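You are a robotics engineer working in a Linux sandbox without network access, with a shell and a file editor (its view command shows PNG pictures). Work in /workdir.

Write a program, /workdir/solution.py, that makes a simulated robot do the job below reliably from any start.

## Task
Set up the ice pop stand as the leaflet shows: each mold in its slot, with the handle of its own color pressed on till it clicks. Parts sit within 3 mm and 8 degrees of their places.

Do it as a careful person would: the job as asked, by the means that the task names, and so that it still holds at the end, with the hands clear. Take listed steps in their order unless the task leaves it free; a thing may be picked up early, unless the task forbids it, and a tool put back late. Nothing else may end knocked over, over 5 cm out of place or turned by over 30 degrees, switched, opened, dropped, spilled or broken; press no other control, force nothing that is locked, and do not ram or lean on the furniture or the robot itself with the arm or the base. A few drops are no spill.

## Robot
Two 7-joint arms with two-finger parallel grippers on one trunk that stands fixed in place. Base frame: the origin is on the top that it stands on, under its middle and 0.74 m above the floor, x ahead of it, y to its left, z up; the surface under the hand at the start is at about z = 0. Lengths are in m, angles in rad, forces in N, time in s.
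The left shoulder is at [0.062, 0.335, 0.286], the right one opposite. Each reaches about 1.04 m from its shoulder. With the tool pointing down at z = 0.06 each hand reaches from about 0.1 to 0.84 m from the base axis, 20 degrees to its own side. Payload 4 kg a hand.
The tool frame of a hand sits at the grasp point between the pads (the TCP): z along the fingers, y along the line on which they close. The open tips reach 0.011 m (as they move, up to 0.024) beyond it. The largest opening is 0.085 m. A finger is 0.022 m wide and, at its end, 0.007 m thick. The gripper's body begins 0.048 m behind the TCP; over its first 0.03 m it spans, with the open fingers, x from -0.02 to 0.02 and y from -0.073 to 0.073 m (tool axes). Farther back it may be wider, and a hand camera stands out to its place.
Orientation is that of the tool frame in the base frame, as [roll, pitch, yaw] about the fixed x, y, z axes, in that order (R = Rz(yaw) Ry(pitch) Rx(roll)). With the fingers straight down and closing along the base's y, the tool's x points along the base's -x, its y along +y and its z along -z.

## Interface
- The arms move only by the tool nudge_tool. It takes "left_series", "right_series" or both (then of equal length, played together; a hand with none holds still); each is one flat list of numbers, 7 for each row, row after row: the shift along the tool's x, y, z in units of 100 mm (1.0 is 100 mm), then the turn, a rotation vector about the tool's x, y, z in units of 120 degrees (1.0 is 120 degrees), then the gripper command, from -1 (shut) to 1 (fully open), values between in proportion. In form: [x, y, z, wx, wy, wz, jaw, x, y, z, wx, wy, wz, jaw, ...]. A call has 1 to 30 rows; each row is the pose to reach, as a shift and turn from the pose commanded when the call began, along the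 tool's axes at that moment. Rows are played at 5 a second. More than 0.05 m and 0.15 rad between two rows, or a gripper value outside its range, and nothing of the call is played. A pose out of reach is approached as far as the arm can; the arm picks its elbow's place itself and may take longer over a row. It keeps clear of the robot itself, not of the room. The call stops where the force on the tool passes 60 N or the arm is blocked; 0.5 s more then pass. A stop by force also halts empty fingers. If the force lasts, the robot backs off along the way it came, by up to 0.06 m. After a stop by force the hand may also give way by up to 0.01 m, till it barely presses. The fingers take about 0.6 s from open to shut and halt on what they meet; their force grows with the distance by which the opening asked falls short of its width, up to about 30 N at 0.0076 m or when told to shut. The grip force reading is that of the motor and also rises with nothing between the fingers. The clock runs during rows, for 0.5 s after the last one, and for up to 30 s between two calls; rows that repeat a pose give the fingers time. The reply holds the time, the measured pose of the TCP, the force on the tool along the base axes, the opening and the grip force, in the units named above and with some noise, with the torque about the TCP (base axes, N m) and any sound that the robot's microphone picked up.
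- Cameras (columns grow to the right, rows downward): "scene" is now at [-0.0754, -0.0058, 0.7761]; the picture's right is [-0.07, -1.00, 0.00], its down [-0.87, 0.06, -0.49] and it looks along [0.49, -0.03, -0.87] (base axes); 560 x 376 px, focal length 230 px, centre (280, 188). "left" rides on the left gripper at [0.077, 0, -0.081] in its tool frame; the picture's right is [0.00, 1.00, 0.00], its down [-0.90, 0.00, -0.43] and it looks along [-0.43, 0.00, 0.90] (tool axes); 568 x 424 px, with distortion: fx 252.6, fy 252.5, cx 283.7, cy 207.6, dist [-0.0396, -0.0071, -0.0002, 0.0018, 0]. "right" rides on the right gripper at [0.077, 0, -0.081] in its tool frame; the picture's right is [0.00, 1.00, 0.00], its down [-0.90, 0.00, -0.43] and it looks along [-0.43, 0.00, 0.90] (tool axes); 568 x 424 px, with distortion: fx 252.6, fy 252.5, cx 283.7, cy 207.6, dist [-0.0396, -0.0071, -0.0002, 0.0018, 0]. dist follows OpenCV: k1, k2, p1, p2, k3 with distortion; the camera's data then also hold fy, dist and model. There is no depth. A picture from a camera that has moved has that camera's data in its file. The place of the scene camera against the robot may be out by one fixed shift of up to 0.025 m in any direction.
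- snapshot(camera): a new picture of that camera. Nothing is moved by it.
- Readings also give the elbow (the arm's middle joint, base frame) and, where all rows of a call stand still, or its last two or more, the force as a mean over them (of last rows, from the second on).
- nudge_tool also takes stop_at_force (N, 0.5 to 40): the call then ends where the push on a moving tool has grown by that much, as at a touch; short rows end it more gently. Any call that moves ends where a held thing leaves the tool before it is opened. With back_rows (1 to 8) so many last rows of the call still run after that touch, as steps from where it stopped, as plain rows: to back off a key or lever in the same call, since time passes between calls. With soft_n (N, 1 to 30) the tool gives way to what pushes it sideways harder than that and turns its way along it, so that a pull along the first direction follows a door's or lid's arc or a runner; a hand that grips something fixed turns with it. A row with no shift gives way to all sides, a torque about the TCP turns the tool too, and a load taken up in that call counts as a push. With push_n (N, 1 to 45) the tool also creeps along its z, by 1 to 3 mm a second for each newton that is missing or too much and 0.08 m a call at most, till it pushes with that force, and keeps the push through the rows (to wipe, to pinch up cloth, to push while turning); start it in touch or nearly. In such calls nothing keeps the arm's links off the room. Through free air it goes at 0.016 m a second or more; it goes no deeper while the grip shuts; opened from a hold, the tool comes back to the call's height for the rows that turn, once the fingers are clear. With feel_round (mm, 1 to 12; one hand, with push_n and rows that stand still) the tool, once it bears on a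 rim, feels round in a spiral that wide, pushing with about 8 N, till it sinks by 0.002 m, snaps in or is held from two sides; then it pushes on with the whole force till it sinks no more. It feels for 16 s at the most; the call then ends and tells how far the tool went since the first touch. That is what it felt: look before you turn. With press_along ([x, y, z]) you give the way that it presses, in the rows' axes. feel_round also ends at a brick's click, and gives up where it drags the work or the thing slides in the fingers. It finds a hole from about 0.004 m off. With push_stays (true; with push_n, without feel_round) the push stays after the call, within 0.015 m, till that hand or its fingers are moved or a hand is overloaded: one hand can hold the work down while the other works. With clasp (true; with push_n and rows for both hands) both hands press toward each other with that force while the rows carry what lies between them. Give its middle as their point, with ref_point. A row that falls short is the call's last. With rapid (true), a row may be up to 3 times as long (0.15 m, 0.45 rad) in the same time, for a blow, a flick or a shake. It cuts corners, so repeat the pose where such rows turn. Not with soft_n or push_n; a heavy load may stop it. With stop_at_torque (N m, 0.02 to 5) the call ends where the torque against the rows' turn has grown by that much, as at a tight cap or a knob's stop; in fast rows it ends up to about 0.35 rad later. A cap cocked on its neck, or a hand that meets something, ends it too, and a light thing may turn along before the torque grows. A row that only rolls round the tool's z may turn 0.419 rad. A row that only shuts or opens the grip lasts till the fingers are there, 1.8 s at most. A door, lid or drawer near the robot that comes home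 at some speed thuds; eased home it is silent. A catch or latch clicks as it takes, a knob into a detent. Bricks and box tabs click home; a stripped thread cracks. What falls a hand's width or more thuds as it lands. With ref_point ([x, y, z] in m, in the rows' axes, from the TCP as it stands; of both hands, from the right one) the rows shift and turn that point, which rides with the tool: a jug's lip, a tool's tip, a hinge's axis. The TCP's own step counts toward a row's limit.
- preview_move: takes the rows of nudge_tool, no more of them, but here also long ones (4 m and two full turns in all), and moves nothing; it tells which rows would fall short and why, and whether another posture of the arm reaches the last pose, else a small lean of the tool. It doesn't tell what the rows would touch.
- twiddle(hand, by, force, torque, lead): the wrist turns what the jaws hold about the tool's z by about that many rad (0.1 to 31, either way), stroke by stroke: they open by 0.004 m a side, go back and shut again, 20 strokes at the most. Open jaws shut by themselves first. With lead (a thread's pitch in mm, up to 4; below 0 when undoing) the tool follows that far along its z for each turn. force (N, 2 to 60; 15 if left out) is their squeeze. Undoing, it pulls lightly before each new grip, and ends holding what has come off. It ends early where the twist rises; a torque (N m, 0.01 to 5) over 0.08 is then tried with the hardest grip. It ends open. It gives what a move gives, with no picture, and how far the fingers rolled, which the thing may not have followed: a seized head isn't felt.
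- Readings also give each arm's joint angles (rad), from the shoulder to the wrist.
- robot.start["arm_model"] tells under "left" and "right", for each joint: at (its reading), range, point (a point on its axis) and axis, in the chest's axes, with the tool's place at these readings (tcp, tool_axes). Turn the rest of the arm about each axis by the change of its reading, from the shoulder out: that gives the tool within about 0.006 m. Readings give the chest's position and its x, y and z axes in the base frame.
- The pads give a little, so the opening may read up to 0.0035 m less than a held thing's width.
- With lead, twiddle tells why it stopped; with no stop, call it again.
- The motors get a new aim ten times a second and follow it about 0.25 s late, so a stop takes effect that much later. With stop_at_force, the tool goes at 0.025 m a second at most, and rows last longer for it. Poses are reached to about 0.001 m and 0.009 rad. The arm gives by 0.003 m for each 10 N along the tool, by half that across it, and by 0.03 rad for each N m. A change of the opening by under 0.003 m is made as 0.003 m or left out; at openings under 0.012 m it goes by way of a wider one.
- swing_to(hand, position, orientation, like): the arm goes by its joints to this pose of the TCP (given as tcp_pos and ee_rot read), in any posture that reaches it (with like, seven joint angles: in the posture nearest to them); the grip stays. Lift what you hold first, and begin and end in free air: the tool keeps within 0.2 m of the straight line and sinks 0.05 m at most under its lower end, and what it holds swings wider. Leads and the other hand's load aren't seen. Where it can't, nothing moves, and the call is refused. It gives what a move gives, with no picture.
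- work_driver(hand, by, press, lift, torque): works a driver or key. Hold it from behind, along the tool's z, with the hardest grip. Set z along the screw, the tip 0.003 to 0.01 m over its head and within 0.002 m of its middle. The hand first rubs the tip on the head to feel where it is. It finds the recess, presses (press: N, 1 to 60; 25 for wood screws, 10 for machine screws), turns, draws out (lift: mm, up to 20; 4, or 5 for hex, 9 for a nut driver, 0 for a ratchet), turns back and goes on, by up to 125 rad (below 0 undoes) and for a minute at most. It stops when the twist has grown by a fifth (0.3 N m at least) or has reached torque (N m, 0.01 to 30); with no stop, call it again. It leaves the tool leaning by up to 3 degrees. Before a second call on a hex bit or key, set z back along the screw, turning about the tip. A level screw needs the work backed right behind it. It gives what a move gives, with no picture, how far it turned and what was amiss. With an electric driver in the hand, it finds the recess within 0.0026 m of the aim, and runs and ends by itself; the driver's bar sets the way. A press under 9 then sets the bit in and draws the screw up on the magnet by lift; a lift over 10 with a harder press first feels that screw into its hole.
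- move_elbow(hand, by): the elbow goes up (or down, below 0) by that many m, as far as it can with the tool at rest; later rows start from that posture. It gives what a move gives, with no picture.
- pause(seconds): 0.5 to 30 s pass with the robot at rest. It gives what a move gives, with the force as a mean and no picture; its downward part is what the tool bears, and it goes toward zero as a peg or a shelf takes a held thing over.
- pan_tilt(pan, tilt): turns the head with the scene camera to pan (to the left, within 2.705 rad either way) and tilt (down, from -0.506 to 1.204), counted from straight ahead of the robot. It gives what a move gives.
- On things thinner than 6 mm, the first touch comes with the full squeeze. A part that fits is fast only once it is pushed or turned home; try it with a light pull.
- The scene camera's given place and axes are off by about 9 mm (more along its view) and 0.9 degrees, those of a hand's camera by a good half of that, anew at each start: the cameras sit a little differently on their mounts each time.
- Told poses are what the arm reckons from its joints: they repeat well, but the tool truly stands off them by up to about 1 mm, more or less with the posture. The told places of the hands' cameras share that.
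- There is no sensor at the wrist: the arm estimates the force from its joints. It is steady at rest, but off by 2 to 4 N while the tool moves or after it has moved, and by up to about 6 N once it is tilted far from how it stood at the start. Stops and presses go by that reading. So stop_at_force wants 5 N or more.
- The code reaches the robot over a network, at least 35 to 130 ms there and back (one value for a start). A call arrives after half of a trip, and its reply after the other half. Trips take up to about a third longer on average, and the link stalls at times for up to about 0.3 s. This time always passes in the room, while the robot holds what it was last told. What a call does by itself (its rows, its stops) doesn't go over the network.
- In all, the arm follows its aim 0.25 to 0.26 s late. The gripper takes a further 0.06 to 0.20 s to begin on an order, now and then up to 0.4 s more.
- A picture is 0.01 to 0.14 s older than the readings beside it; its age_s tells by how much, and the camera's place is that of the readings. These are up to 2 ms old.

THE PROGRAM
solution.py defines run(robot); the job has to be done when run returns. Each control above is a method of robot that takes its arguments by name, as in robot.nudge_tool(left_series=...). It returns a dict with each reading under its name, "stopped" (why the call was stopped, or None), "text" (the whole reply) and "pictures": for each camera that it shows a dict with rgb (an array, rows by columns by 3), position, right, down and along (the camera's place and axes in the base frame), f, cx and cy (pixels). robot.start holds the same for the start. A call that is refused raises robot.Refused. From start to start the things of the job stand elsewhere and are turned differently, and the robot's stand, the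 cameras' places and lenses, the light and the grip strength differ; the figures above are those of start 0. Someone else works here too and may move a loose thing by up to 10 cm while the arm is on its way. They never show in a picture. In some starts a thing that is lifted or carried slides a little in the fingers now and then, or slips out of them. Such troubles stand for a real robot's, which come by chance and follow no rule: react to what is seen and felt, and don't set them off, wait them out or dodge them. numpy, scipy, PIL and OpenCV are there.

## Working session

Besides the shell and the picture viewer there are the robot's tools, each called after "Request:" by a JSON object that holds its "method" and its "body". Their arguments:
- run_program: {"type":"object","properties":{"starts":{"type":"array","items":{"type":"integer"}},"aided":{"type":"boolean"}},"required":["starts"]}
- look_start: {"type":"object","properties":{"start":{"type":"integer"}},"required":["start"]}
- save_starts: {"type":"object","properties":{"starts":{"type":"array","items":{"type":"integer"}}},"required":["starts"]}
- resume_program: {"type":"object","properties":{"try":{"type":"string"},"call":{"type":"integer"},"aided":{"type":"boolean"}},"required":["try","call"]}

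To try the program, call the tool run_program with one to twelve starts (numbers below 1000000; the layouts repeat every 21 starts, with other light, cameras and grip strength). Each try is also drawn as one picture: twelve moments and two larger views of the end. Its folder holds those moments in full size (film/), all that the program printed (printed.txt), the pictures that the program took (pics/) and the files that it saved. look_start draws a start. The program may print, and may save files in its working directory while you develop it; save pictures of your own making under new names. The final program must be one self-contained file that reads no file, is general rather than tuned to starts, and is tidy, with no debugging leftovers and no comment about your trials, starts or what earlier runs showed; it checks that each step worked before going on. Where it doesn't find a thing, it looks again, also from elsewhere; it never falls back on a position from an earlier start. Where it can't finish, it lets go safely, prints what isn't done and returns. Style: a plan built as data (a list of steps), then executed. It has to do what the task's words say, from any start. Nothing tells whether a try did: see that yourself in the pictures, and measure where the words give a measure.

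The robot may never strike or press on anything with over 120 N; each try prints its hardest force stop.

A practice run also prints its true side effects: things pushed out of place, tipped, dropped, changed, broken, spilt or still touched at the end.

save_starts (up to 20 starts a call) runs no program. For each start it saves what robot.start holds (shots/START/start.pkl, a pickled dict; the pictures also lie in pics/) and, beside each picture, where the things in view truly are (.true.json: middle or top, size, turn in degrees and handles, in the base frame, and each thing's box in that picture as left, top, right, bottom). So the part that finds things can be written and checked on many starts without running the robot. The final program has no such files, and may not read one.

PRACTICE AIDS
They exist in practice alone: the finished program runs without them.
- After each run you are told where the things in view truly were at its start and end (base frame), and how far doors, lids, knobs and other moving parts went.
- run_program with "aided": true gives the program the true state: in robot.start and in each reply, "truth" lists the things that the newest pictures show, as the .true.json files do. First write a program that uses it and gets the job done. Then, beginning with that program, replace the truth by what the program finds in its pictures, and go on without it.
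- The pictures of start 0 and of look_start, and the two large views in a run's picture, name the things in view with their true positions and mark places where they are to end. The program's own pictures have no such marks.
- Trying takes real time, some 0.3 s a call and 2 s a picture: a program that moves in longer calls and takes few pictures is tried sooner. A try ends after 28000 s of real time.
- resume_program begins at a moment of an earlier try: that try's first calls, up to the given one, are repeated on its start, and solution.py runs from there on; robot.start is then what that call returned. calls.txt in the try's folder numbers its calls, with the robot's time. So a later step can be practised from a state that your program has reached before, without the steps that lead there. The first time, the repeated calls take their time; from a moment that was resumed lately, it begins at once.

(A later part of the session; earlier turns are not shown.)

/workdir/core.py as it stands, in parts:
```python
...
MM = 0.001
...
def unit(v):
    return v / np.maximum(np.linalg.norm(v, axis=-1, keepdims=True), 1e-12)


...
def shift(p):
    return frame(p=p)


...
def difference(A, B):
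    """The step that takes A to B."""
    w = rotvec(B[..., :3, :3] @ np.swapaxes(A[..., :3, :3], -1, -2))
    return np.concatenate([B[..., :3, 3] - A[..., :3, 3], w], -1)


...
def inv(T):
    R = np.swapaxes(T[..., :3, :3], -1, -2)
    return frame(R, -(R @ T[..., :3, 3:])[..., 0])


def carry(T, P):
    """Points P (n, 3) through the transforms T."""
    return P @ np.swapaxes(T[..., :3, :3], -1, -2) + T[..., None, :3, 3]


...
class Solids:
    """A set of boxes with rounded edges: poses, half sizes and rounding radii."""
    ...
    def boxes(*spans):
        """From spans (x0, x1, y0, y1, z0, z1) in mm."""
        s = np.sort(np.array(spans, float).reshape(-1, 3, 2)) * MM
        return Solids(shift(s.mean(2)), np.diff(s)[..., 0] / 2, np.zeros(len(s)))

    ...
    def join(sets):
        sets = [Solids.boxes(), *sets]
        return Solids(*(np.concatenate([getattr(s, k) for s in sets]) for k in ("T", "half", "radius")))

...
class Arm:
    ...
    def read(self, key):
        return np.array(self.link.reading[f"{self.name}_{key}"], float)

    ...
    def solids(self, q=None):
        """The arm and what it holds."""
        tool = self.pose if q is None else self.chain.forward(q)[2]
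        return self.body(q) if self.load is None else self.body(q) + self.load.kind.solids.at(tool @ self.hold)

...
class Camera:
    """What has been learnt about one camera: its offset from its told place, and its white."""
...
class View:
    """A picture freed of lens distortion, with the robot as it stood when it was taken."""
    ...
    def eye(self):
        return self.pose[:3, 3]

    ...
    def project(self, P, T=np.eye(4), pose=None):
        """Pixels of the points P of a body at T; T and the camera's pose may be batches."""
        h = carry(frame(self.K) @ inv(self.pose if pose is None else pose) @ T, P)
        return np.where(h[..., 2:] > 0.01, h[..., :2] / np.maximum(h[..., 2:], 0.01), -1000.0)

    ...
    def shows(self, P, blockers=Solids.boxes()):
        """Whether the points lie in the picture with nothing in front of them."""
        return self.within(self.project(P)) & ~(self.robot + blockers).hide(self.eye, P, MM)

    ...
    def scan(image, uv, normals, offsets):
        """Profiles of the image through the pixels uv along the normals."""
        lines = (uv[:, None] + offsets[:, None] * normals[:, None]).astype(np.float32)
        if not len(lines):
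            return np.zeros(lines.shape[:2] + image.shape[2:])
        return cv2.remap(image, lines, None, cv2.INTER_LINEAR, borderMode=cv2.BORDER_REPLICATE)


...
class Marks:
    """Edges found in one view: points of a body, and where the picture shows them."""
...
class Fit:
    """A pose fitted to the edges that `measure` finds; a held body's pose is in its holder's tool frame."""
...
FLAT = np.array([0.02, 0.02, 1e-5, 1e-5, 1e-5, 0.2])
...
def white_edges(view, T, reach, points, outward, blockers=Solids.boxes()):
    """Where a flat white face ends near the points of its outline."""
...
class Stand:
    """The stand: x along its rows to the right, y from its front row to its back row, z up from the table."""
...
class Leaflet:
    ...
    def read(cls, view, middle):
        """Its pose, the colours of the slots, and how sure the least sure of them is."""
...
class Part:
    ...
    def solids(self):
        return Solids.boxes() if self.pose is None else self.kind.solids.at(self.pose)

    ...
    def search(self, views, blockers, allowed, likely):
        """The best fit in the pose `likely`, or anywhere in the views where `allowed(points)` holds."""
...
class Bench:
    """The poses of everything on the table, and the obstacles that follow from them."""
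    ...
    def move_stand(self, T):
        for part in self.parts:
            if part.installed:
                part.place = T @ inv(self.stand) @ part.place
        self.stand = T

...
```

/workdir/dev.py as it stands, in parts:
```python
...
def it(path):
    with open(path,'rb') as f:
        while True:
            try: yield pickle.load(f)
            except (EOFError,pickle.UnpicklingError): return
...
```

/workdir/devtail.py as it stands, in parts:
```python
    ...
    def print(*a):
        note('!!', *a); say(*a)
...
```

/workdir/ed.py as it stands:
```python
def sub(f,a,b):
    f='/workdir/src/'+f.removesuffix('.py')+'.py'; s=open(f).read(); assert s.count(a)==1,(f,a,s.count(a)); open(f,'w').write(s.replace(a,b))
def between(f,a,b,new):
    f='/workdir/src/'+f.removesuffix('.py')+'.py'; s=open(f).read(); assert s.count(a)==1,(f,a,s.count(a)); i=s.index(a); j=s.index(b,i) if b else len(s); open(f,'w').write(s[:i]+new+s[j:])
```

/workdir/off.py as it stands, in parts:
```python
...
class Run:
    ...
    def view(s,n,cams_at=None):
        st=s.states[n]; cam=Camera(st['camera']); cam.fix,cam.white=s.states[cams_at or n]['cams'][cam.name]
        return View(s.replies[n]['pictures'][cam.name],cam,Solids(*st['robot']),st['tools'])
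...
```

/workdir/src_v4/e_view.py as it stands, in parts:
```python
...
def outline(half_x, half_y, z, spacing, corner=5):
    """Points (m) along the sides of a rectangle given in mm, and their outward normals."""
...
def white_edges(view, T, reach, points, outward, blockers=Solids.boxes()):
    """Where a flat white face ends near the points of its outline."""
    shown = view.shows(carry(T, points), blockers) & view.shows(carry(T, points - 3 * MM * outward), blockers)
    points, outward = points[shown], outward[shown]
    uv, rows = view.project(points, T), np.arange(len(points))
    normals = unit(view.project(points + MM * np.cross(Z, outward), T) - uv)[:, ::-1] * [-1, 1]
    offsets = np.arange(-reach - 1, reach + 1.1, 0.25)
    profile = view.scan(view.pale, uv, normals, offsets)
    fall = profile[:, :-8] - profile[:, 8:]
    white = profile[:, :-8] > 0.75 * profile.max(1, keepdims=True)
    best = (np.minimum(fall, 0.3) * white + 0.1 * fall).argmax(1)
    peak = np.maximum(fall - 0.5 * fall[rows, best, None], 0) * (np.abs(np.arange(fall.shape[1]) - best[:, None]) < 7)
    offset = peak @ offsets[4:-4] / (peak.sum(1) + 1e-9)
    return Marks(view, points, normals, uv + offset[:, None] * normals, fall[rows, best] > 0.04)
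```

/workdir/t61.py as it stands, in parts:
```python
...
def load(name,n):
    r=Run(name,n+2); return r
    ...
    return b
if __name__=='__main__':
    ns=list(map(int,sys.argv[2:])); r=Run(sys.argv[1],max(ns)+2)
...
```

View /workdir/v/a.png

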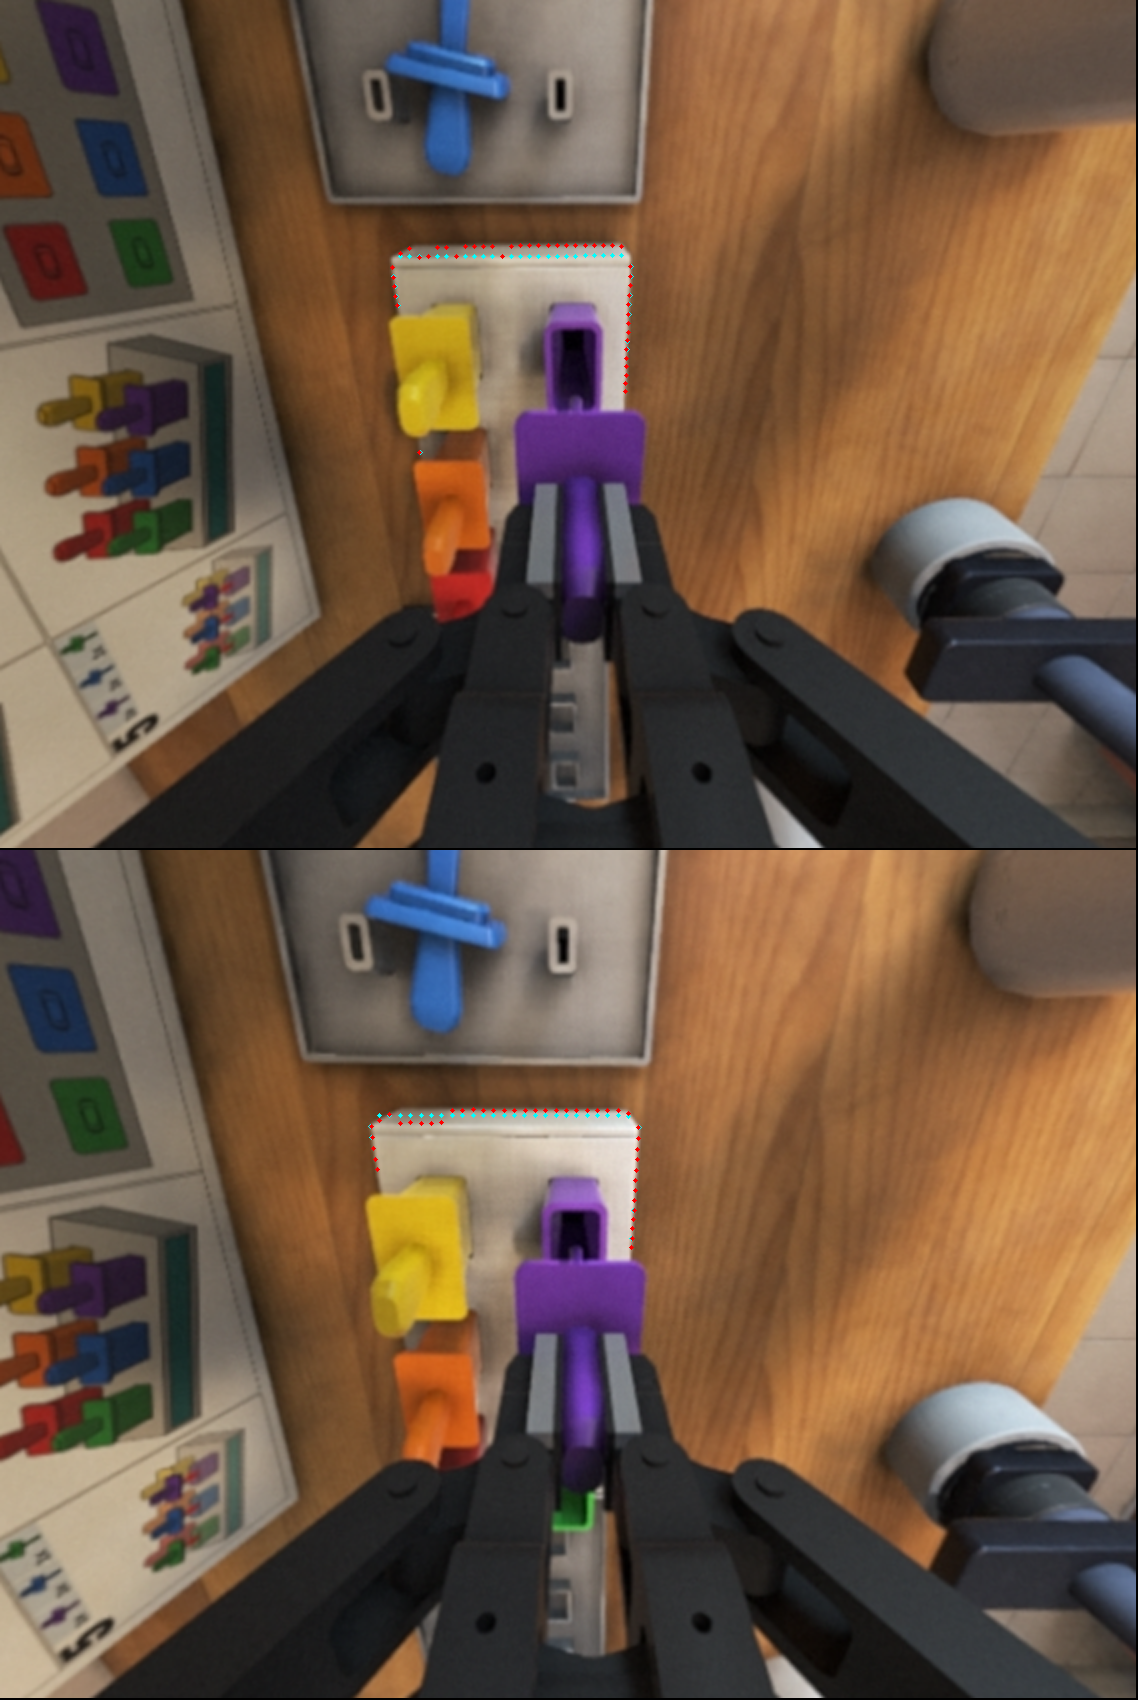

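```bash
cd /workdir && cat > t62.py <<'E'
"""Collects the single views in which the stand was checked."""
import sys,glob,re,pickle,os
from off import *
out=[]
for d in sorted(glob.glob('runs/01[5-7]_start*')):
    name=os.path.basename(d)
    if not os.path.exists(d+'/states.pkl'): continue
    L=open(d+'/notes.txt').read().split('\n')
    ns=[int(l[1:].split()[0]) for l in L if re.search(r'\]   stand .*\[ *\d+\]$',l)]
    if not ns: continue
    want=set(ns); states={n:s for n,s in dev.it(d+'/states.pkl')}
    cal=[int(l[1:].split()[0]) for l in L if 'calibrated' in l]
    ref=states[min(n for n in states if n>cal[-1])]['stand']
    n=-1; k=0
    for c in dev.it(d+'/calls.pkl'):
        if not isinstance(c[2],dict): continue
        n+=1
        if n in want and n in states:
            st=states[n]; k+=1
            tr=[(o['centre'],o['yaw']) for o in c[2].get('truth') or [] if o['name'].endswith('stand')]
            pic=c[2]['pictures'][st['camera']]
            pic=dict(pic); pic['rgb']=cv2.imencode('.png',pic['rgb'])[1]
            out.append((name,n,st,pic,ref,tr))
    print(name,k,flush=True)
pickle.dump(out,open('standviews.pkl','wb'))
E
time python t62.py | tr '\n' ' '; ls -la standviews.pkl
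```

```text
015_start0 10 015_start10 30 015_start11 30 015_start12 30 015_start13 15 015_start2 30 015_start3 32 015_start5 4 015_start6 36 015_start7 15 015_start8 69 015_start9 30 016_start0 18 016_start13 32 016_start14 39 016_start15 35 016_start16 34 016_start17 30 016_start18 31 016_start19 33 016_start3 31 016_start5 30 016_start7 32 016_start8 31 017_start0 34 017_start14 31 017_start16 32 017_start20 30 017_start22 34 017_start23 30 017_start25 33 017_start27 34 017_start30 31 017_start31 30 017_start32 30 017_start33 37 -rw-r--r-- 1 agent agent 433335208 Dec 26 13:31 standviews.pkl
real	0m17.003s
user	0m13.922s
sys	0m2.760s
```

```bash
cd /workdir && cat > t63.py <<'E'
import sys,pickle
from off import *
def build(st,pic):
    pic=dict(pic); pic['rgb']=cv2.imdecode(pic['rgb'],1)
    cam=Camera(st['camera']); cam.fix,cam.white=st['cams'][cam.name]
    v=View(pic,cam,Solids(*st['robot']),st['tools'])
    b=Bench(); b.table,b.stand,b.leaflet=st['table'],st['stand'],st['leaflet']; b.trays=[Solids(*t) for t in st['trays']]
    for p,(pose,slot,inst,cl,seen,holder) in zip(b.parts,st['parts']): p.place,p.slot,p.installed,p.clicked,p.last_seen=pose,slot,inst,cl,seen
    return v,b
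def edges_new(view,T,reach,blockers=Solids.boxes()):
    P,O=Stand.EDGES,Stand.OUTWARD
    n=len(Stand.RIM[0])
    facing=((carry(inv(T),view.eye[None])-P)*O).sum(1)>0
    uv=view.project(P,T)
    normals=unit(view.project(P+MM*np.cross(Z,O),T)-uv)[:,::-1]*[-1,1]
    wall=np.abs(((view.project(P*[1,1,0],T)-uv)*normals).sum(1))
    keep=~((np.arange(len(P))<n)&facing&(wall>0.7)&(wall<reach+3))
    return white_edges(view,T,reach,P[keep],O[keep],blockers)
def edges_drop(view,T,reach,blockers=Solids.boxes()):
    P,O=Stand.EDGES,Stand.OUTWARD
    n=len(Stand.RIM[0])
    facing=((carry(inv(T),view.eye[None])-P)*O).sum(1)>0.003
    keep=~((np.arange(len(P))<n)&facing)
    return white_edges(view,T,reach,P[keep],O[keep],blockers)
if __name__=='__main__':
    res=[]
    for name,n,st,pic,ref,tr in pickle.load(open('standviews.pkl','rb')):
        if name.startswith('015_start8'): continue
        v,b=build(st,pic); b.move_stand(ref)
        blockers=Solids.join(p.solids() for p in b.parts)
        row=[]
        for e in (Stand.edges,edges_new,edges_drop):
            f=Fit(ref,[v],partial(e,blockers=blockers),FLAT/10,(6,3,2))
            row.append([*(difference(ref,f.pose)*U)[[0,1,5]],f.support,f.sought[0]])
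        res.append((name,n,v.camera.name,tr,np.array(row)))
    pickle.dump(res,open('standres.pkl','wb'))
    A=np.array([r[-1] for r in res])
    for k in range(3):
        a=A[:,k]; ok=a[:,3]>0.5; d=np.hypot(a[:,0],a[:,1])
        print(k,'used',ok.mean().round(3),'rms',np.sqrt((a[ok,:3]**2).mean(0))*100,'>1.5',(ok&(d>1.5)).sum(),'>2',(ok&(d>2)).sum(),'>3',(ok&(d>3)).sum(),'alarm',(~ok&(a[:,4]>40)).sum(),len(a))
E
time python t63.py
```

```text
0 used 0.996 rms [80.9 85.  55.3] >1.5 180 >2 74 >3 11 alarm 4 1024
1 used 0.996 rms [80.3 83.8 54.9] >1.5 175 >2 71 >3 10 alarm 4 1024
2 used 0.978 rms [77.5 77.  52.4] >1.5 141 >2 61 >3 7 alarm 12 1024
real	0m43.789s
user	0m44.398s
sys	0m1.448s
```

```bash
cd /workdir && python - <<'E'
import pickle,numpy as np
np.set_printoptions(precision=1,suppress=True,linewidth=200)
res=pickle.load(open('standres.pkl','rb'))
for name,n,cam,tr,a in res:
    d=np.hypot(a[:,0],a[:,1])
    if d.max()>2.4 or (a[:,3]<0.5).any(): print(name,n,cam,tr[0][0][:2] if tr else '',*[f'| {r[:3]} {r[3]:.2f} {int(r[4])}' for r in a])
E
```

```text
015_start11 229 right [0.315, 0.035] | [-2.  -3.3  0.2] 0.88 70 | [-2.  -3.3  0.2] 0.88 70 | [-2.  -3.3  0.2] 0.88 70
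015_start11 232 right [0.315, 0.035] | [-2.3 -3.1  0.2] 0.86 59 | [-2.3 -3.1  0.2] 0.86 59 | [-2.3 -3.1  0.2] 0.86 59
015_start11 235 right [0.315, 0.035] | [-2.4 -2.6  0.2] 0.78 39 | [-2.4 -2.6  0.2] 0.78 39 | [-2.4 -2.6  0.2] 0.78 39
015_start11 276 right [0.315, 0.035] | [ 0.4 -2.7  0. ] 0.88 70 | [ 0.4 -2.7  0. ] 0.88 70 | [ 0.4 -2.7  0. ] 0.88 70
015_start11 279 right [0.315, 0.035] | [ 0.5 -2.8  0.1] 0.86 64 | [ 0.5 -2.8  0.1] 0.86 64 | [ 0.5 -2.8  0.1] 0.86 64
015_start11 282 right [0.315, 0.035] | [ 0.5 -2.8  0.1] 0.84 57 | [ 0.5 -2.8  0.1] 0.84 57 | [ 0.5 -2.8  0.1] 0.84 57
015_start11 323 left [0.315, 0.035] | [ 0.1 -1.9 -2.4] 0.69 64 | [ 0.2 -1.8 -2.3] 0.65 67 | [ 0.3  0.  -2.2] 0.48 42
015_start11 326 left [0.315, 0.035] | [ 0.5 -2.  -2.1] 0.67 63 | [ 0.4 -2.  -2.1] 0.64 66 | [ 0.3  0.  -2.2] 0.47 41
015_start11 329 left [0.315, 0.035] | [ 0.3 -1.7 -2.2] 0.64 56 | [ 0.3 -1.7 -2.2] 0.64 56 | [ 0.7 -1.2 -2. ] 0.46 36
015_start11 384 right [0.315, 0.035] | [-2.3 -1.  -0.1] 0.88 71 | [-2.3 -1.  -0.1] 0.88 71 | [-2.3 -1.  -0.1] 0.88 71
015_start11 387 right [0.315, 0.035] | [-2.4 -1.4 -0.2] 0.87 73 | [-2.4 -1.4 -0.2] 0.87 73 | [-2.4 -1.4 -0.2] 0.87 73
015_start11 390 right [0.315, 0.035] | [-2.6 -1.3 -0.1] 0.87 73 | [-2.6 -1.3 -0.1] 0.87 73 | [-2.6 -1.3 -0.1] 0.87 73
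015_start11 482 right [0.315, 0.035] | [ 3.3 -1.3  0.1] 0.80 46 | [ 3.  -1.  -0.1] 0.80 46 | [ 2.5  0.1 -0.4] 0.68 21
015_start11 485 right [0.315, 0.035] | [ 2.6 -1.  -0.3] 0.81 44 | [ 2.6 -1.  -0.3] 0.81 44 | [ 2.4  0.1 -0.4] 0.66 19
015_start11 488 right [0.315, 0.035] | [ 3.  -1.8 -0.1] 0.71 41 | [ 3.  -1.8 -0.1] 0.71 41 | [ 2.7  0.1 -0.2] 0.70 23
015_start13 222 left [0.315, -0.064] | [-0.1 -2.4  0.7] 0.75 67 | [-0.1 -2.4  0.7] 0.75 67 | [-0.1 -2.4  0.7] 0.75 67
015_start9 343 left [0.315, -0.113] | [-0.   1.  -0.6] 0.73 60 | [-0.   1.  -0.6] 0.73 60 | [ 0.1 -0.  -0.5] 0.49 27
016_start14 825 left [0.316, -0.113] | [ 0.4  0.6 -0.8] 0.73 63 | [ 0.4  0.6 -0.8] 0.73 63 | [ 0.6 -0.  -0.7] 0.43 34
016_start15 235 left [0.315, -0.113] | [1.3 0.6 0.1] 0.64 64 | [1.3 0.6 0.1] 0.63 65 | [ 1.2 -0.   0.1] 0.46 40
016_start15 238 left [0.315, -0.113] | [ 1.1  0.6 -0. ] 0.66 52 | [1.1 0.6 0. ] 0.66 52 | [ 0.9 -0.   0.1] 0.46 27
016_start19 53 left [0.315, -0.013] | [-2.8 -1.7  1.8] 0.94 157 | [-2.8 -1.7  1.8] 0.94 157 | [-2.8 -1.5  1.8] 0.93 132
016_start19 56 left [0.315, -0.013] | [-2.1 -1.3  1.6] 0.93 143 | [-2.1 -1.3  1.6] 0.93 143 | [-2.1 -1.2  1.6] 0.91 118
016_start19 101 left [0.315, -0.013] | [ 2.1 -1.4  1.9] 0.93 149 | [ 2.1 -1.4  1.9] 0.93 149 | [ 2.1 -1.4  1.9] 0.93 149
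016_start19 119 left [0.315, -0.013] | [-3.   0.1  1.8] 0.82 87 | [-3.   0.1  1.8] 0.82 87 | [-2.8  0.2  1.7] 0.75 63
016_start19 210 left [0.315, -0.013] | [-2.7 -1.6  1.8] 0.87 85 | [-2.7 -1.6  1.8] 0.87 85 | [-2.7 -1.6  1.8] 0.87 85
016_start19 213 left [0.315, -0.013] | [-2.4 -1.9  1.8] 0.85 62 | [-2.4 -1.9  1.8] 0.85 62 | [-2.4 -1.9  1.8] 0.85 62
016_start19 216 left [0.315, -0.013] | [-2.3 -1.7  1.8] 0.82 46 | [-2.3 -1.7  1.8] 0.82 46 | [-2.3 -1.7  1.8] 0.82 46
016_start19 349 left [0.315, -0.013] | [-3.  -0.2  1.8] 0.88 80 | [-3.  -0.2  1.8] 0.88 80 | [-3.  -0.2  1.8] 0.88 80
016_start19 352 left [0.315, -0.013] | [-2.7  0.8  1.8] 0.83 72 | [-2.7  0.8  1.8] 0.83 72 | [-2.7  0.8  1.8] 0.83 72
016_start19 355 left [0.315, -0.013] | [-2.7  0.5  1.8] 0.78 70 | [-2.7  0.5  1.8] 0.78 70 | [-2.7  0.5  1.8] 0.78 70
016_start3 120 left [0.315, 0.089] | [-0.8  2.3  0.1] 0.90 88 | [-0.7  2.3  0. ] 0.89 83 | [-0.8  2.5  0.1] 0.85 58
016_start3 143 left [0.315, 0.089] | [0.6 2.8 0.2] 0.87 80 | [0.6 2.8 0.2] 0.87 80 | [0.6 2.8 0.2] 0.87 80
016_start3 165 left [0.315, 0.089] | [0.5 2.5 0.2] 0.88 70 | [0.5 2.5 0.2] 0.88 70 | [0.5 2.5 0.2] 0.88 70
016_start3 293 left [0.315, 0.089] | [-0.   2.6  0.2] 0.87 67 | [-0.   2.6  0.2] 0.87 67 | [-0.   2.6  0.2] 0.87 67
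016_start3 296 left [0.315, 0.089] | [-0.   2.5  0.1] 0.86 64 | [-0.   2.5  0.1] 0.86 64 | [-0.   2.5  0.1] 0.86 64
016_start3 320 right [0.315, 0.089] | [1.5 1.9 0.4] 0.65 86 | [1.5 1.9 0.4] 0.65 86 | [1.5 1.9 0.4] 0.65 86
016_start3 364 left [0.315, 0.089] | [-1.1  2.6 -0. ] 0.88 82 | [-1.1  2.6 -0. ] 0.88 82 | [-1.1  2.6 -0. ] 0.88 82
016_start3 367 left [0.315, 0.089] | [-1.1  2.7  0.1] 0.78 77 | [-1.1  2.7  0.1] 0.78 77 | [-1.1  2.7  0.1] 0.78 77
016_start3 370 left [0.315, 0.089] | [-0.9  2.3  0.1] 0.80 69 | [-0.9  2.3  0.1] 0.80 69 | [-0.9  2.3  0.1] 0.80 69
016_start3 457 left [0.315, 0.089] | [0.4 3.  0.2] 0.85 55 | [0.3 2.9 0.2] 0.85 55 | [0.1 0.  0. ] 0.63 17
016_start3 460 left [0.315, 0.089] | [0.5 2.4 0.2] 0.76 52 | [0.5 2.4 0.2] 0.76 52 | [ 0.1  0.  -0.1] 0.58 14
016_start7 296 right [0.315, 0.087] | [ 1.2  0.  -0. ] 0.68 97 | [ 1.2  0.  -0. ] 0.68 97 | [-0.  0. -0.] 0.29 14
016_start8 147 left [0.315, -0.013] | [ 1.4 -2.1 -0. ] 0.89 81 | [ 1.5 -1.2 -0.1] 0.82 51 | [ 1.5 -1.2 -0.1] 0.82 51
017_start22 429 right [0.316, 0.087] | [ 1.8 -0.2 -0.6] 0.63 72 | [ 1.8 -0.2 -0.6] 0.65 72 | [ 1.7 -0.  -0.6] 0.49 47
017_start22 432 right [0.316, 0.087] | [ 1.5 -0.1 -0.5] 0.61 67 | [ 1.5 -0.1 -0.5] 0.61 67 | [ 1.4 -0.  -0.6] 0.42 42
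017_start22 435 right [0.316, 0.087] | [ 1.5 -0.4 -0.5] 0.64 57 | [ 1.5 -0.4 -0.5] 0.64 57 | [ 1.2 -0.  -0.7] 0.41 31
017_start23 352 right [0.315, -0.013] | [ 0.7 -0.6 -0.2] 0.66 57 | [ 0.7 -0.6 -0.2] 0.66 57 | [ 0.7  0.  -0.2] 0.43 32
017_start25 110 left [0.315, -0.114] | [ 1.5 -1.9  0.4] 0.92 142 | [ 1.4 -2.   0.3] 0.91 117 | [ 1.4 -2.   0.3] 0.91 117
017_start25 135 left [0.315, -0.114] | [ 1.5 -2.1  0.3] 0.93 143 | [ 1.4 -2.3  0.3] 0.91 118 | [ 1.4 -2.3  0.3] 0.91 118
017_start25 138 left [0.315, -0.114] | [ 1.5 -2.   0.4] 0.92 119 | [ 1.5 -2.   0.4] 0.92 119 | [ 1.5 -1.9  0.4] 0.90 94
017_start25 293 left [0.315, -0.114] | [ 0.5 -2.4  0.4] 0.75 73 | [ 0.5 -2.4  0.4] 0.75 73 | [ 0.5 -2.4  0.4] 0.75 73
017_start25 368 left [0.315, -0.114] | [ 2.  -1.9  0.5] 0.63 69 | [ 1.5 -1.2  0.2] 0.62 70 | [1.4 0.  0.1] 0.45 45
017_start25 371 left [0.315, -0.114] | [ 1.5 -2.1  0.5] 0.64 64 | [ 1.4 -2.1  0.4] 0.65 64 | [1.1 0.  0.2] 0.47 41
017_start25 374 left [0.315, -0.114] | [ 1.8 -2.1  0.6] 0.67 53 | [ 1.8 -2.1  0.6] 0.67 53 | [0.9 0.  0.1] 0.42 30
017_start27 380 right [0.315, -0.113] | [1.1 0.5 0.1] 0.48 65 | [1.1 0.5 0.1] 0.48 65 | [1.1 0.5 0.1] 0.48 65
017_start27 383 right [0.315, -0.113] | [ 1.4  0.5 -0. ] 0.49 69 | [ 1.4  0.5 -0. ] 0.49 69 | [ 1.4  0.5 -0. ] 0.49 69
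017_start27 386 right [0.315, -0.113] | [ 1.7  0.4 -0. ] 0.43 72 | [ 1.7  0.4 -0. ] 0.43 72 | [ 1.7  0.4 -0. ] 0.43 72
017_start30 56 left [0.315, -0.113] | [ 2.5  1.3 -0.2] 0.93 150 | [ 2.5  1.3 -0.2] 0.93 150 | [ 2.5  1.2 -0.3] 0.92 125
017_start30 59 left [0.315, -0.113] | [ 2.5  1.1 -0.3] 0.94 149 | [ 2.5  1.1 -0.3] 0.94 149 | [ 2.5  1.1 -0.3] 0.93 124
017_start30 103 left [0.315, -0.113] | [ 2.4  0.7 -0.3] 0.92 180 | [ 2.4  0.7 -0.3] 0.92 180 | [ 2.4  0.7 -0.3] 0.92 180
017_start30 106 left [0.315, -0.113] | [ 2.4  1.1 -0.3] 0.94 144 | [ 2.4  1.1 -0.3] 0.94 144 | [ 2.4  1.1 -0.3] 0.94 144
017_start30 124 left [0.315, -0.113] | [ 2.6  0.9 -0.4] 0.88 70 | [ 2.6  0.9 -0.4] 0.88 70 | [ 2.2  1.  -0.1] 0.82 45
017_start30 138 left [0.315, -0.113] | [ 2.4  0.5 -0.3] 0.87 69 | [ 2.1  0.7 -0.1] 0.81 44 | [ 2.1  0.7 -0.1] 0.81 44
017_start30 141 left [0.315, -0.113] | [ 2.7  0.8 -0.2] 0.86 77 | [ 2.7  0.8 -0.2] 0.86 77 | [ 2.7  0.8 -0.3] 0.82 52
017_start30 247 left [0.314, -0.113] | [ 1.8  0.  -0.1] 0.46 59 | [ 1.8  0.  -0.1] 0.46 59 | [ 1.8  0.  -0.1] 0.46 59
017_start30 303 left [0.314, -0.113] | [2.  1.3 0.1] 0.70 83 | [2.  1.3 0.1] 0.70 83 | [ 1.7  0.  -0.1] 0.45 41
017_start30 306 left [0.314, -0.113] | [2.3 0.8 0.3] 0.68 64 | [2.3 0.8 0.3] 0.68 64 | [ 1.8  0.  -0.1] 0.41 31
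```

```bash
cd /workdir && cat > t64.py <<'E'
from t63 import *
res=[]
for name,n,st,pic,ref,tr in pickle.load(open('standviews.pkl','rb')):
    if name.startswith('015'): continue
    v,b=build(st,pic)
    blockers=Solids.join(p.solids() for p in b.parts)
    row=[]
    for e in (Stand.edges,edges_new):
        fs=[Fit(shift(np.array(d)*MM)@ref,[v],partial(e,blockers=blockers),FLAT/10,(6,3,2)) for d in ((0,0,0),(1.5,1.5,0),(-1.5,1.5,0),(1.5,-1.5,0),(-1.5,-1.5,0))]
        row.append([[*(difference(ref,f.pose)*U)[[0,1,5]],f.support,f.sought[0]] for f in fs])
    res.append((name,n,v.camera.name,np.array(row)))
pickle.dump(res,open('standres2.pkl','wb'))
for name,n,cam,a in res:
    s=np.ptp(a[:,:,:2],axis=1).max(1)
    if s.max()>2.5: print(name,n,cam,'old',a[0,:,0],a[0,:,1],'new',a[1,:,0],a[1,:,1])
E
time python t64.py
```

```text
016_start15 455 left old [0.7 0.7 0.7 0.7 0.7] [-0.   1.5  1.5 -1.5 -1.5] new [0.7 0.7 0.7 0.7 0.7] [-0.   1.5  1.5 -1.5 -1.5]
016_start16 511 left old [-0.5 -0.5 -0.6 -0.5 -0.6] [-0.8  1.5  1.5 -1.5 -1.5] new [-0.5 -0.5 -0.6 -0.5 -0.6] [-0.8  1.5  1.5 -1.5 -1.5]
016_start17 403 left old [-0.2 -0.1 -0.2 -0.1 -0.2] [-0.   1.5  1.5 -1.5 -1.5] new [-0.2 -0.1 -0.2 -0.1 -0.2] [-0.   1.5  1.5 -1.5 -1.5]
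016_start3 364 left old [-1.1 -1.1 -1.1 -1.  -1. ] [ 1.9  2.9  2.9 -1.1 -1.1] new [-1.1 -1.1 -1.1 -1.  -1. ] [ 1.9  2.9  2.9 -1.1 -1.1]
016_start3 457 left old [0.4 0.5 0.3 0.5 0.3] [2.9 2.9 2.9 2.9 2.9] new [ 0.3  0.5  0.3  0.8 -0.1] [ 2.8  2.9  2.9 -2.6 -3. ]
017_start16 277 left old [-0.8 -0.7 -0.7 -0.7 -0.8] [-0.9  0.2  1.5 -1.5 -1.5] new [-0.8 -0.7 -0.7 -0.7 -0.8] [-0.9  0.2  1.5 -1.5 -1.5]
017_start16 376 left old [-0.9 -0.9 -1.  -0.9 -1. ] [-1.   1.5  1.5 -1.5 -1.5] new [-0.9 -0.9 -1.  -0.9 -1. ] [-1.   1.5  1.5 -1.5 -1.5]
017_start16 429 left old [-0.8 -0.7 -0.8 -0.8 -0.8] [-1.5  1.7  1.6 -1.6 -1.6] new [-0.8 -0.7 -0.8 -0.8 -0.8] [-1.5  1.7  1.6 -1.6 -1.6]
017_start22 410 right old [0.8 0.8 0.8 0.8 0.8] [-0.   1.5  1.5 -1.5 -1.5] new [0.8 0.8 0.8 0.8 0.8] [-0.   1.5  1.5 -1.5 -1.5]
017_start22 525 left old [1.2 1.2 1.1 1.2 1.1] [-0.   1.5  1.5 -1.5 -1.5] new [1.2 1.2 1.1 1.2 1.1] [-0.   1.5  1.5 -1.5 -1.5]
017_start30 247 left old [1.8 1.9 1.8 1.9 1.9] [ 0.   1.5  1.5 -2.2 -4.4] new [1.8 1.9 1.8 1.9 1.9] [ 0.   1.5  1.5 -2.2 -4.4]
017_start30 471 left old [1.7 1.7 1.8 1.9 1.7] [ 0.   0.7  0.7 -2.5 -1.5] new [1.7 1.7 1.8 1.9 1.7] [ 0.   0.7  0.7 -2.5 -1.5]
017_start33 359 left old [-1.  -0.9 -1.1 -1.3 -1.3] [-1.1 -1.1 -1.1 -4.4 -6.5] new [-1.  -0.8 -1.1 -0.9 -1.1] [-1.1 -1.1 -1.1 -1.2 -1.2]
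017_start33 416 right old [-0.5 -0.4 -0.7 -0.3 -0.9] [-0.7 -0.7 -0.7 -0.8 -5.2] new [-0.5 -0.4 -0.7 -0.4 -0.7] [-0.7 -0.7 -0.7 -0.7 -0.7]
017_start33 419 right old [0.1 0.2 0.2 0.1 0.1] [-0.6  5.   5.  -0.6 -0.6] new [0.1 0.2 0.2 0.1 0.1] [-0.6  5.   5.  -0.6 -0.6]
real	1m12.412s
user	1m11.476s
sys	0m1.221s
```

```bash
cd /workdir && grep -n "white_edges" src/*.py && cat > t65.py <<'E'
from t63 import *
def white2(view, T, reach, points, outward, blockers=Solids.boxes()):
    shown = view.shows(carry(T, points), blockers) & view.shows(carry(T, points - 3 * MM * outward), blockers)
    points, outward = points[shown], outward[shown]
    uv, rows = view.project(points, T), np.arange(len(points))
    normals = unit(view.project(points + MM * np.cross(Z, outward), T) - uv)[:, ::-1] * [-1, 1]
    offsets = np.arange(-reach - 1, reach + 1.1, 0.25)
    profile = view.scan(view.pale, uv, normals, offsets)
    beyond = view.scan(view.pale, uv, normals, offsets[8:] + 2)
    fall = profile[:, :-8] - profile[:, 8:]
    step = np.minimum(fall, 2 * (profile[:, :-8] - beyond))
    white = profile[:, :-8] > 0.75 * profile.max(1, keepdims=True)
    best = (np.minimum(step, 0.3) * white + 0.1 * step).argmax(1)
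    peak = np.maximum(fall - 0.5 * fall[rows, best, None], 0) * (np.abs(np.arange(fall.shape[1]) - best[:, None]) < 7)
    offset = peak @ offsets[4:-4] / (peak.sum(1) + 1e-9)
    return Marks(view, points, normals, uv + offset[:, None] * normals, step[rows, best] > 0.04)
def edges3(view,T,reach,blockers=Solids.boxes()):
    P,O=Stand.EDGES,Stand.OUTWARD
    n=len(Stand.RIM[0])
    facing=((carry(inv(T),view.eye[None])-P)*O).sum(1)>0
    uv=view.project(P,T)
    normals=unit(view.project(P+MM*np.cross(Z,O),T)-uv)[:,::-1]*[-1,1]
    wall=np.abs(((view.project(P*[1,1,0],T)-uv)*normals).sum(1))
    keep=~((np.arange(len(P))<n)&facing&(wall>0.7)&(wall<reach+3))
    return white2(view,T,reach,P[keep],O[keep],blockers)
if __name__=='__main__':
    res=[]
    for name,n,st,pic,ref,tr in pickle.load(open('standviews.pkl','rb')):
        if name.startswith('015'): continue
        v,b=build(st,pic)
        blockers=Solids.join(p.solids() for p in b.parts)
        row=[]
        for e in (edges3,):
            fs=[Fit(shift(np.array(d)*MM)@ref,[v],partial(e,blockers=blockers),FLAT/10,(6,3,2)) for d in ((0,0,0),(1.5,1.5,0),(-1.5,1.5,0),(1.5,-1.5,0),(-1.5,-1.5,0))]
            row.append([[*(difference(ref,f.pose)*U)[[0,1,5]],f.support,f.sought[0]] for f in fs])
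        res.append((name,n,v.camera.name,np.array(row)))
    old=pickle.load(open('standres2.pkl','rb'))
    A=np.array([np.concatenate([o[3],r[3]]) for o,r in zip(old,res)])
    for (name,n,cam,_),a in zip(res,A):
        s=np.ptp(a[:,:,:2],axis=1).max(1)
        if s.max()>3.1 or (a[:,0,3]<0.5).any(): print(name,n,cam,'old',a[0,:,1],a[0,0,3].round(2),'new',a[1,:,1],'new3',a[2,:,1],a[2,0,3].round(2),a[2,0,4])
    for k in range(3):
        a=A[:,k]; ok=a[...,3]>0.5; d=np.hypot(a[...,0],a[...,1])
        print(k,'used',ok.mean().round(3),a[...,3].mean().round(3),'rms',np.sqrt((a[ok][:,:3]**2).mean(0))*100,'>2',(ok&(d>2)).sum(),'>3',(ok&(d>3)).sum(),'>4',(ok&(d>4)).sum(),'alarm',(~ok&(a[...,4]>40)).sum(),len(a))
E
time python t65.py
```

```text
src/e_view.py:153:def white_edges(view, T, reach, points, outward, blockers=Solids.boxes()):
src/f_stand.py:30:        return white_edges(view, T, reach, cls.EDGES, cls.OUTWARD, blockers)
src/g_fixtures.py:76:        edges = partial(white_edges, points=points[points[:, 1] < 0.15], outward=outward[points[:, 1] < 0.15], blockers=blockers)
016_start3 364 left old [ 1.9  2.9  2.9 -1.1 -1.1] 0.88 new [ 1.9  2.9  2.9 -1.1 -1.1] new3 [ 1.9  2.9  2.9 -1.1 -1.1] 0.88 70.0
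016_start3 457 left old [2.9 2.9 2.9 2.9 2.9] 0.81 new [ 2.8  2.9  2.9 -2.6 -3. ] new3 [ 2.8  2.9  2.9 -2.5  2.1] 0.81 42.0
017_start16 429 left old [-1.5  1.7  1.6 -1.6 -1.6] 0.8 new [-1.5  1.7  1.6 -1.6 -1.6] new3 [-1.5  1.7  1.6 -1.6 -1.6] 0.8 41.0
017_start30 247 left old [ 0.   1.5  1.5 -2.2 -4.4] 0.76 new [ 0.   1.5  1.5 -2.2 -4.4] new3 [ 0.   1.5  1.5 -0.7 -0.7] 0.76 31.0
017_start30 471 left old [ 0.   0.7  0.7 -2.5 -1.5] 0.73 new [ 0.   0.7  0.7 -2.5 -1.5] new3 [ 0.   0.7  0.7 -2.3 -2.3] 0.73 27.0
017_start33 359 left old [-1.1 -1.1 -1.1 -4.4 -6.5] 0.77 new [-1.1 -1.1 -1.1 -1.2 -1.2] new3 [-1.1 -1.1 -1.1 -1.2 -1.2] 0.77 42.0
017_start33 416 right old [-0.7 -0.7 -0.7 -0.8 -5.2] 0.83 new [-0.7 -0.7 -0.7 -0.7 -0.7] new3 [-0.7 -0.7 -0.7 -0.7 -0.7] 0.83 54.0
017_start33 419 right old [-0.6  5.   5.  -0.6 -0.6] 0.82 new [-0.6  5.   5.  -0.6 -0.6] new3 [-0.6 -0.6 -0.6 -0.6 -0.6] 0.82 55.0
0 used 1.0 0.838 rms [83.2 86.2 50.8] >2 284 >3 24 >4 6 alarm 0 762
1 used 0.999 0.837 rms [82.6 84.7 50.5] >2 269 >3 21 >4 3 alarm 2 762
2 used 1.0 0.837 rms [82.6 83.6 50.5] >2 266 >3 17 >4 0 alarm 1 762
real	0m45.876s
user	0m46.208s
sys	0m1.185s
```

```bash
cd /workdir && python - <<'E'
from ed import *
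sub('e_view.py','''    fall = profile[:, :-8] - profile[:, 8:]
    white = profile[:, :-8] > 0.75 * profile.max(1, keepdims=True)
    best = (np.minimum(fall, 0.3) * white + 0.1 * fall).argmax(1)
''','''    fall = profile[:, :-8] - profile[:, 8:]
    lasting = np.minimum(fall, 2 * (profile[:, :-8] - view.scan(view.pale, uv, normals, offsets[8:] + 2)))
    white = profile[:, :-8] > 0.75 * profile.max(1, keepdims=True)
    best = (np.minimum(lasting, 0.3) * white + 0.1 * lasting).argmax(1)
''')
sub('e_view.py','uv + offset[:, None] * normals, fall[rows, best] > 0.04)','uv + offset[:, None] * normals, lasting[rows, best] > 0.04)')
sub('e_view.py','"""Where a flat white face ends near the points of its outline."""','"""Where a flat white face ends near the points of its outline; a thin seam is no end."""')
sub('f_stand.py','''        return white_edges(view, T, reach, cls.EDGES, cls.OUTWARD, blockers)
''','''        """The edges of its top, but for those that could be mistaken for the foot of a white wall below them."""
        points, outward = cls.RIM
        uv = view.project(points, T)
        along = unit(view.project(points + MM * np.cross(Z, outward), T) - uv)
        wall = np.abs(((view.project(points * [1, 1, 0], T) - uv) * along[:, ::-1] * [-1, 1]).sum(1))
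        facing = ((carry(inv(T), view.eye[None]) - points) * outward).sum(1) > 0
        keep = np.r_[~facing | (wall < 0.7) | (wall > reach + 3), np.ones(len(cls.EDGES) - len(points), bool)]
        return white_edges(view, T, reach, cls.EDGES[keep], cls.OUTWARD[keep], blockers)
''')
E
./build.sh; ls shots | head -50 | tr '\n' ' '; ls shots/0 shots/0/pics; python - <<'E'
import cv2,glob,numpy as np
ims=[]
for k in range(21):
    f=glob.glob(f'shots/{k}/pics/*scene*.png')[0]
    im=cv2.imread(f); im=cv2.resize(im,None,fx=0.7,fy=0.7,interpolation=cv2.INTER_AREA); cv2.putText(im,str(k),(5,20),0,0.7,(0,255,255),2); ims.append(im)
ims+= [ims[0]*0]*3
cv2.imwrite('v/a.png',np.vstack([np.hstack(ims[i:i+4]) for i in range(0,24,4)]))
E
```

```text
0 1 10 11 12 13 14 15 16 17 18 19 2 20 21 22 23 24 25 26 27 28 29 3 30 31 32 33 34 35 36 37 38 39 4 40 5 6 7 8 9 shots/0:
pics
start.pkl

shots/0/pics:
000_left.json
000_left.png
000_left.true.json
000_right.json
000_right.png
000_right.true.json
000_scene.json
000_scene.png
000_scene.true.json
```

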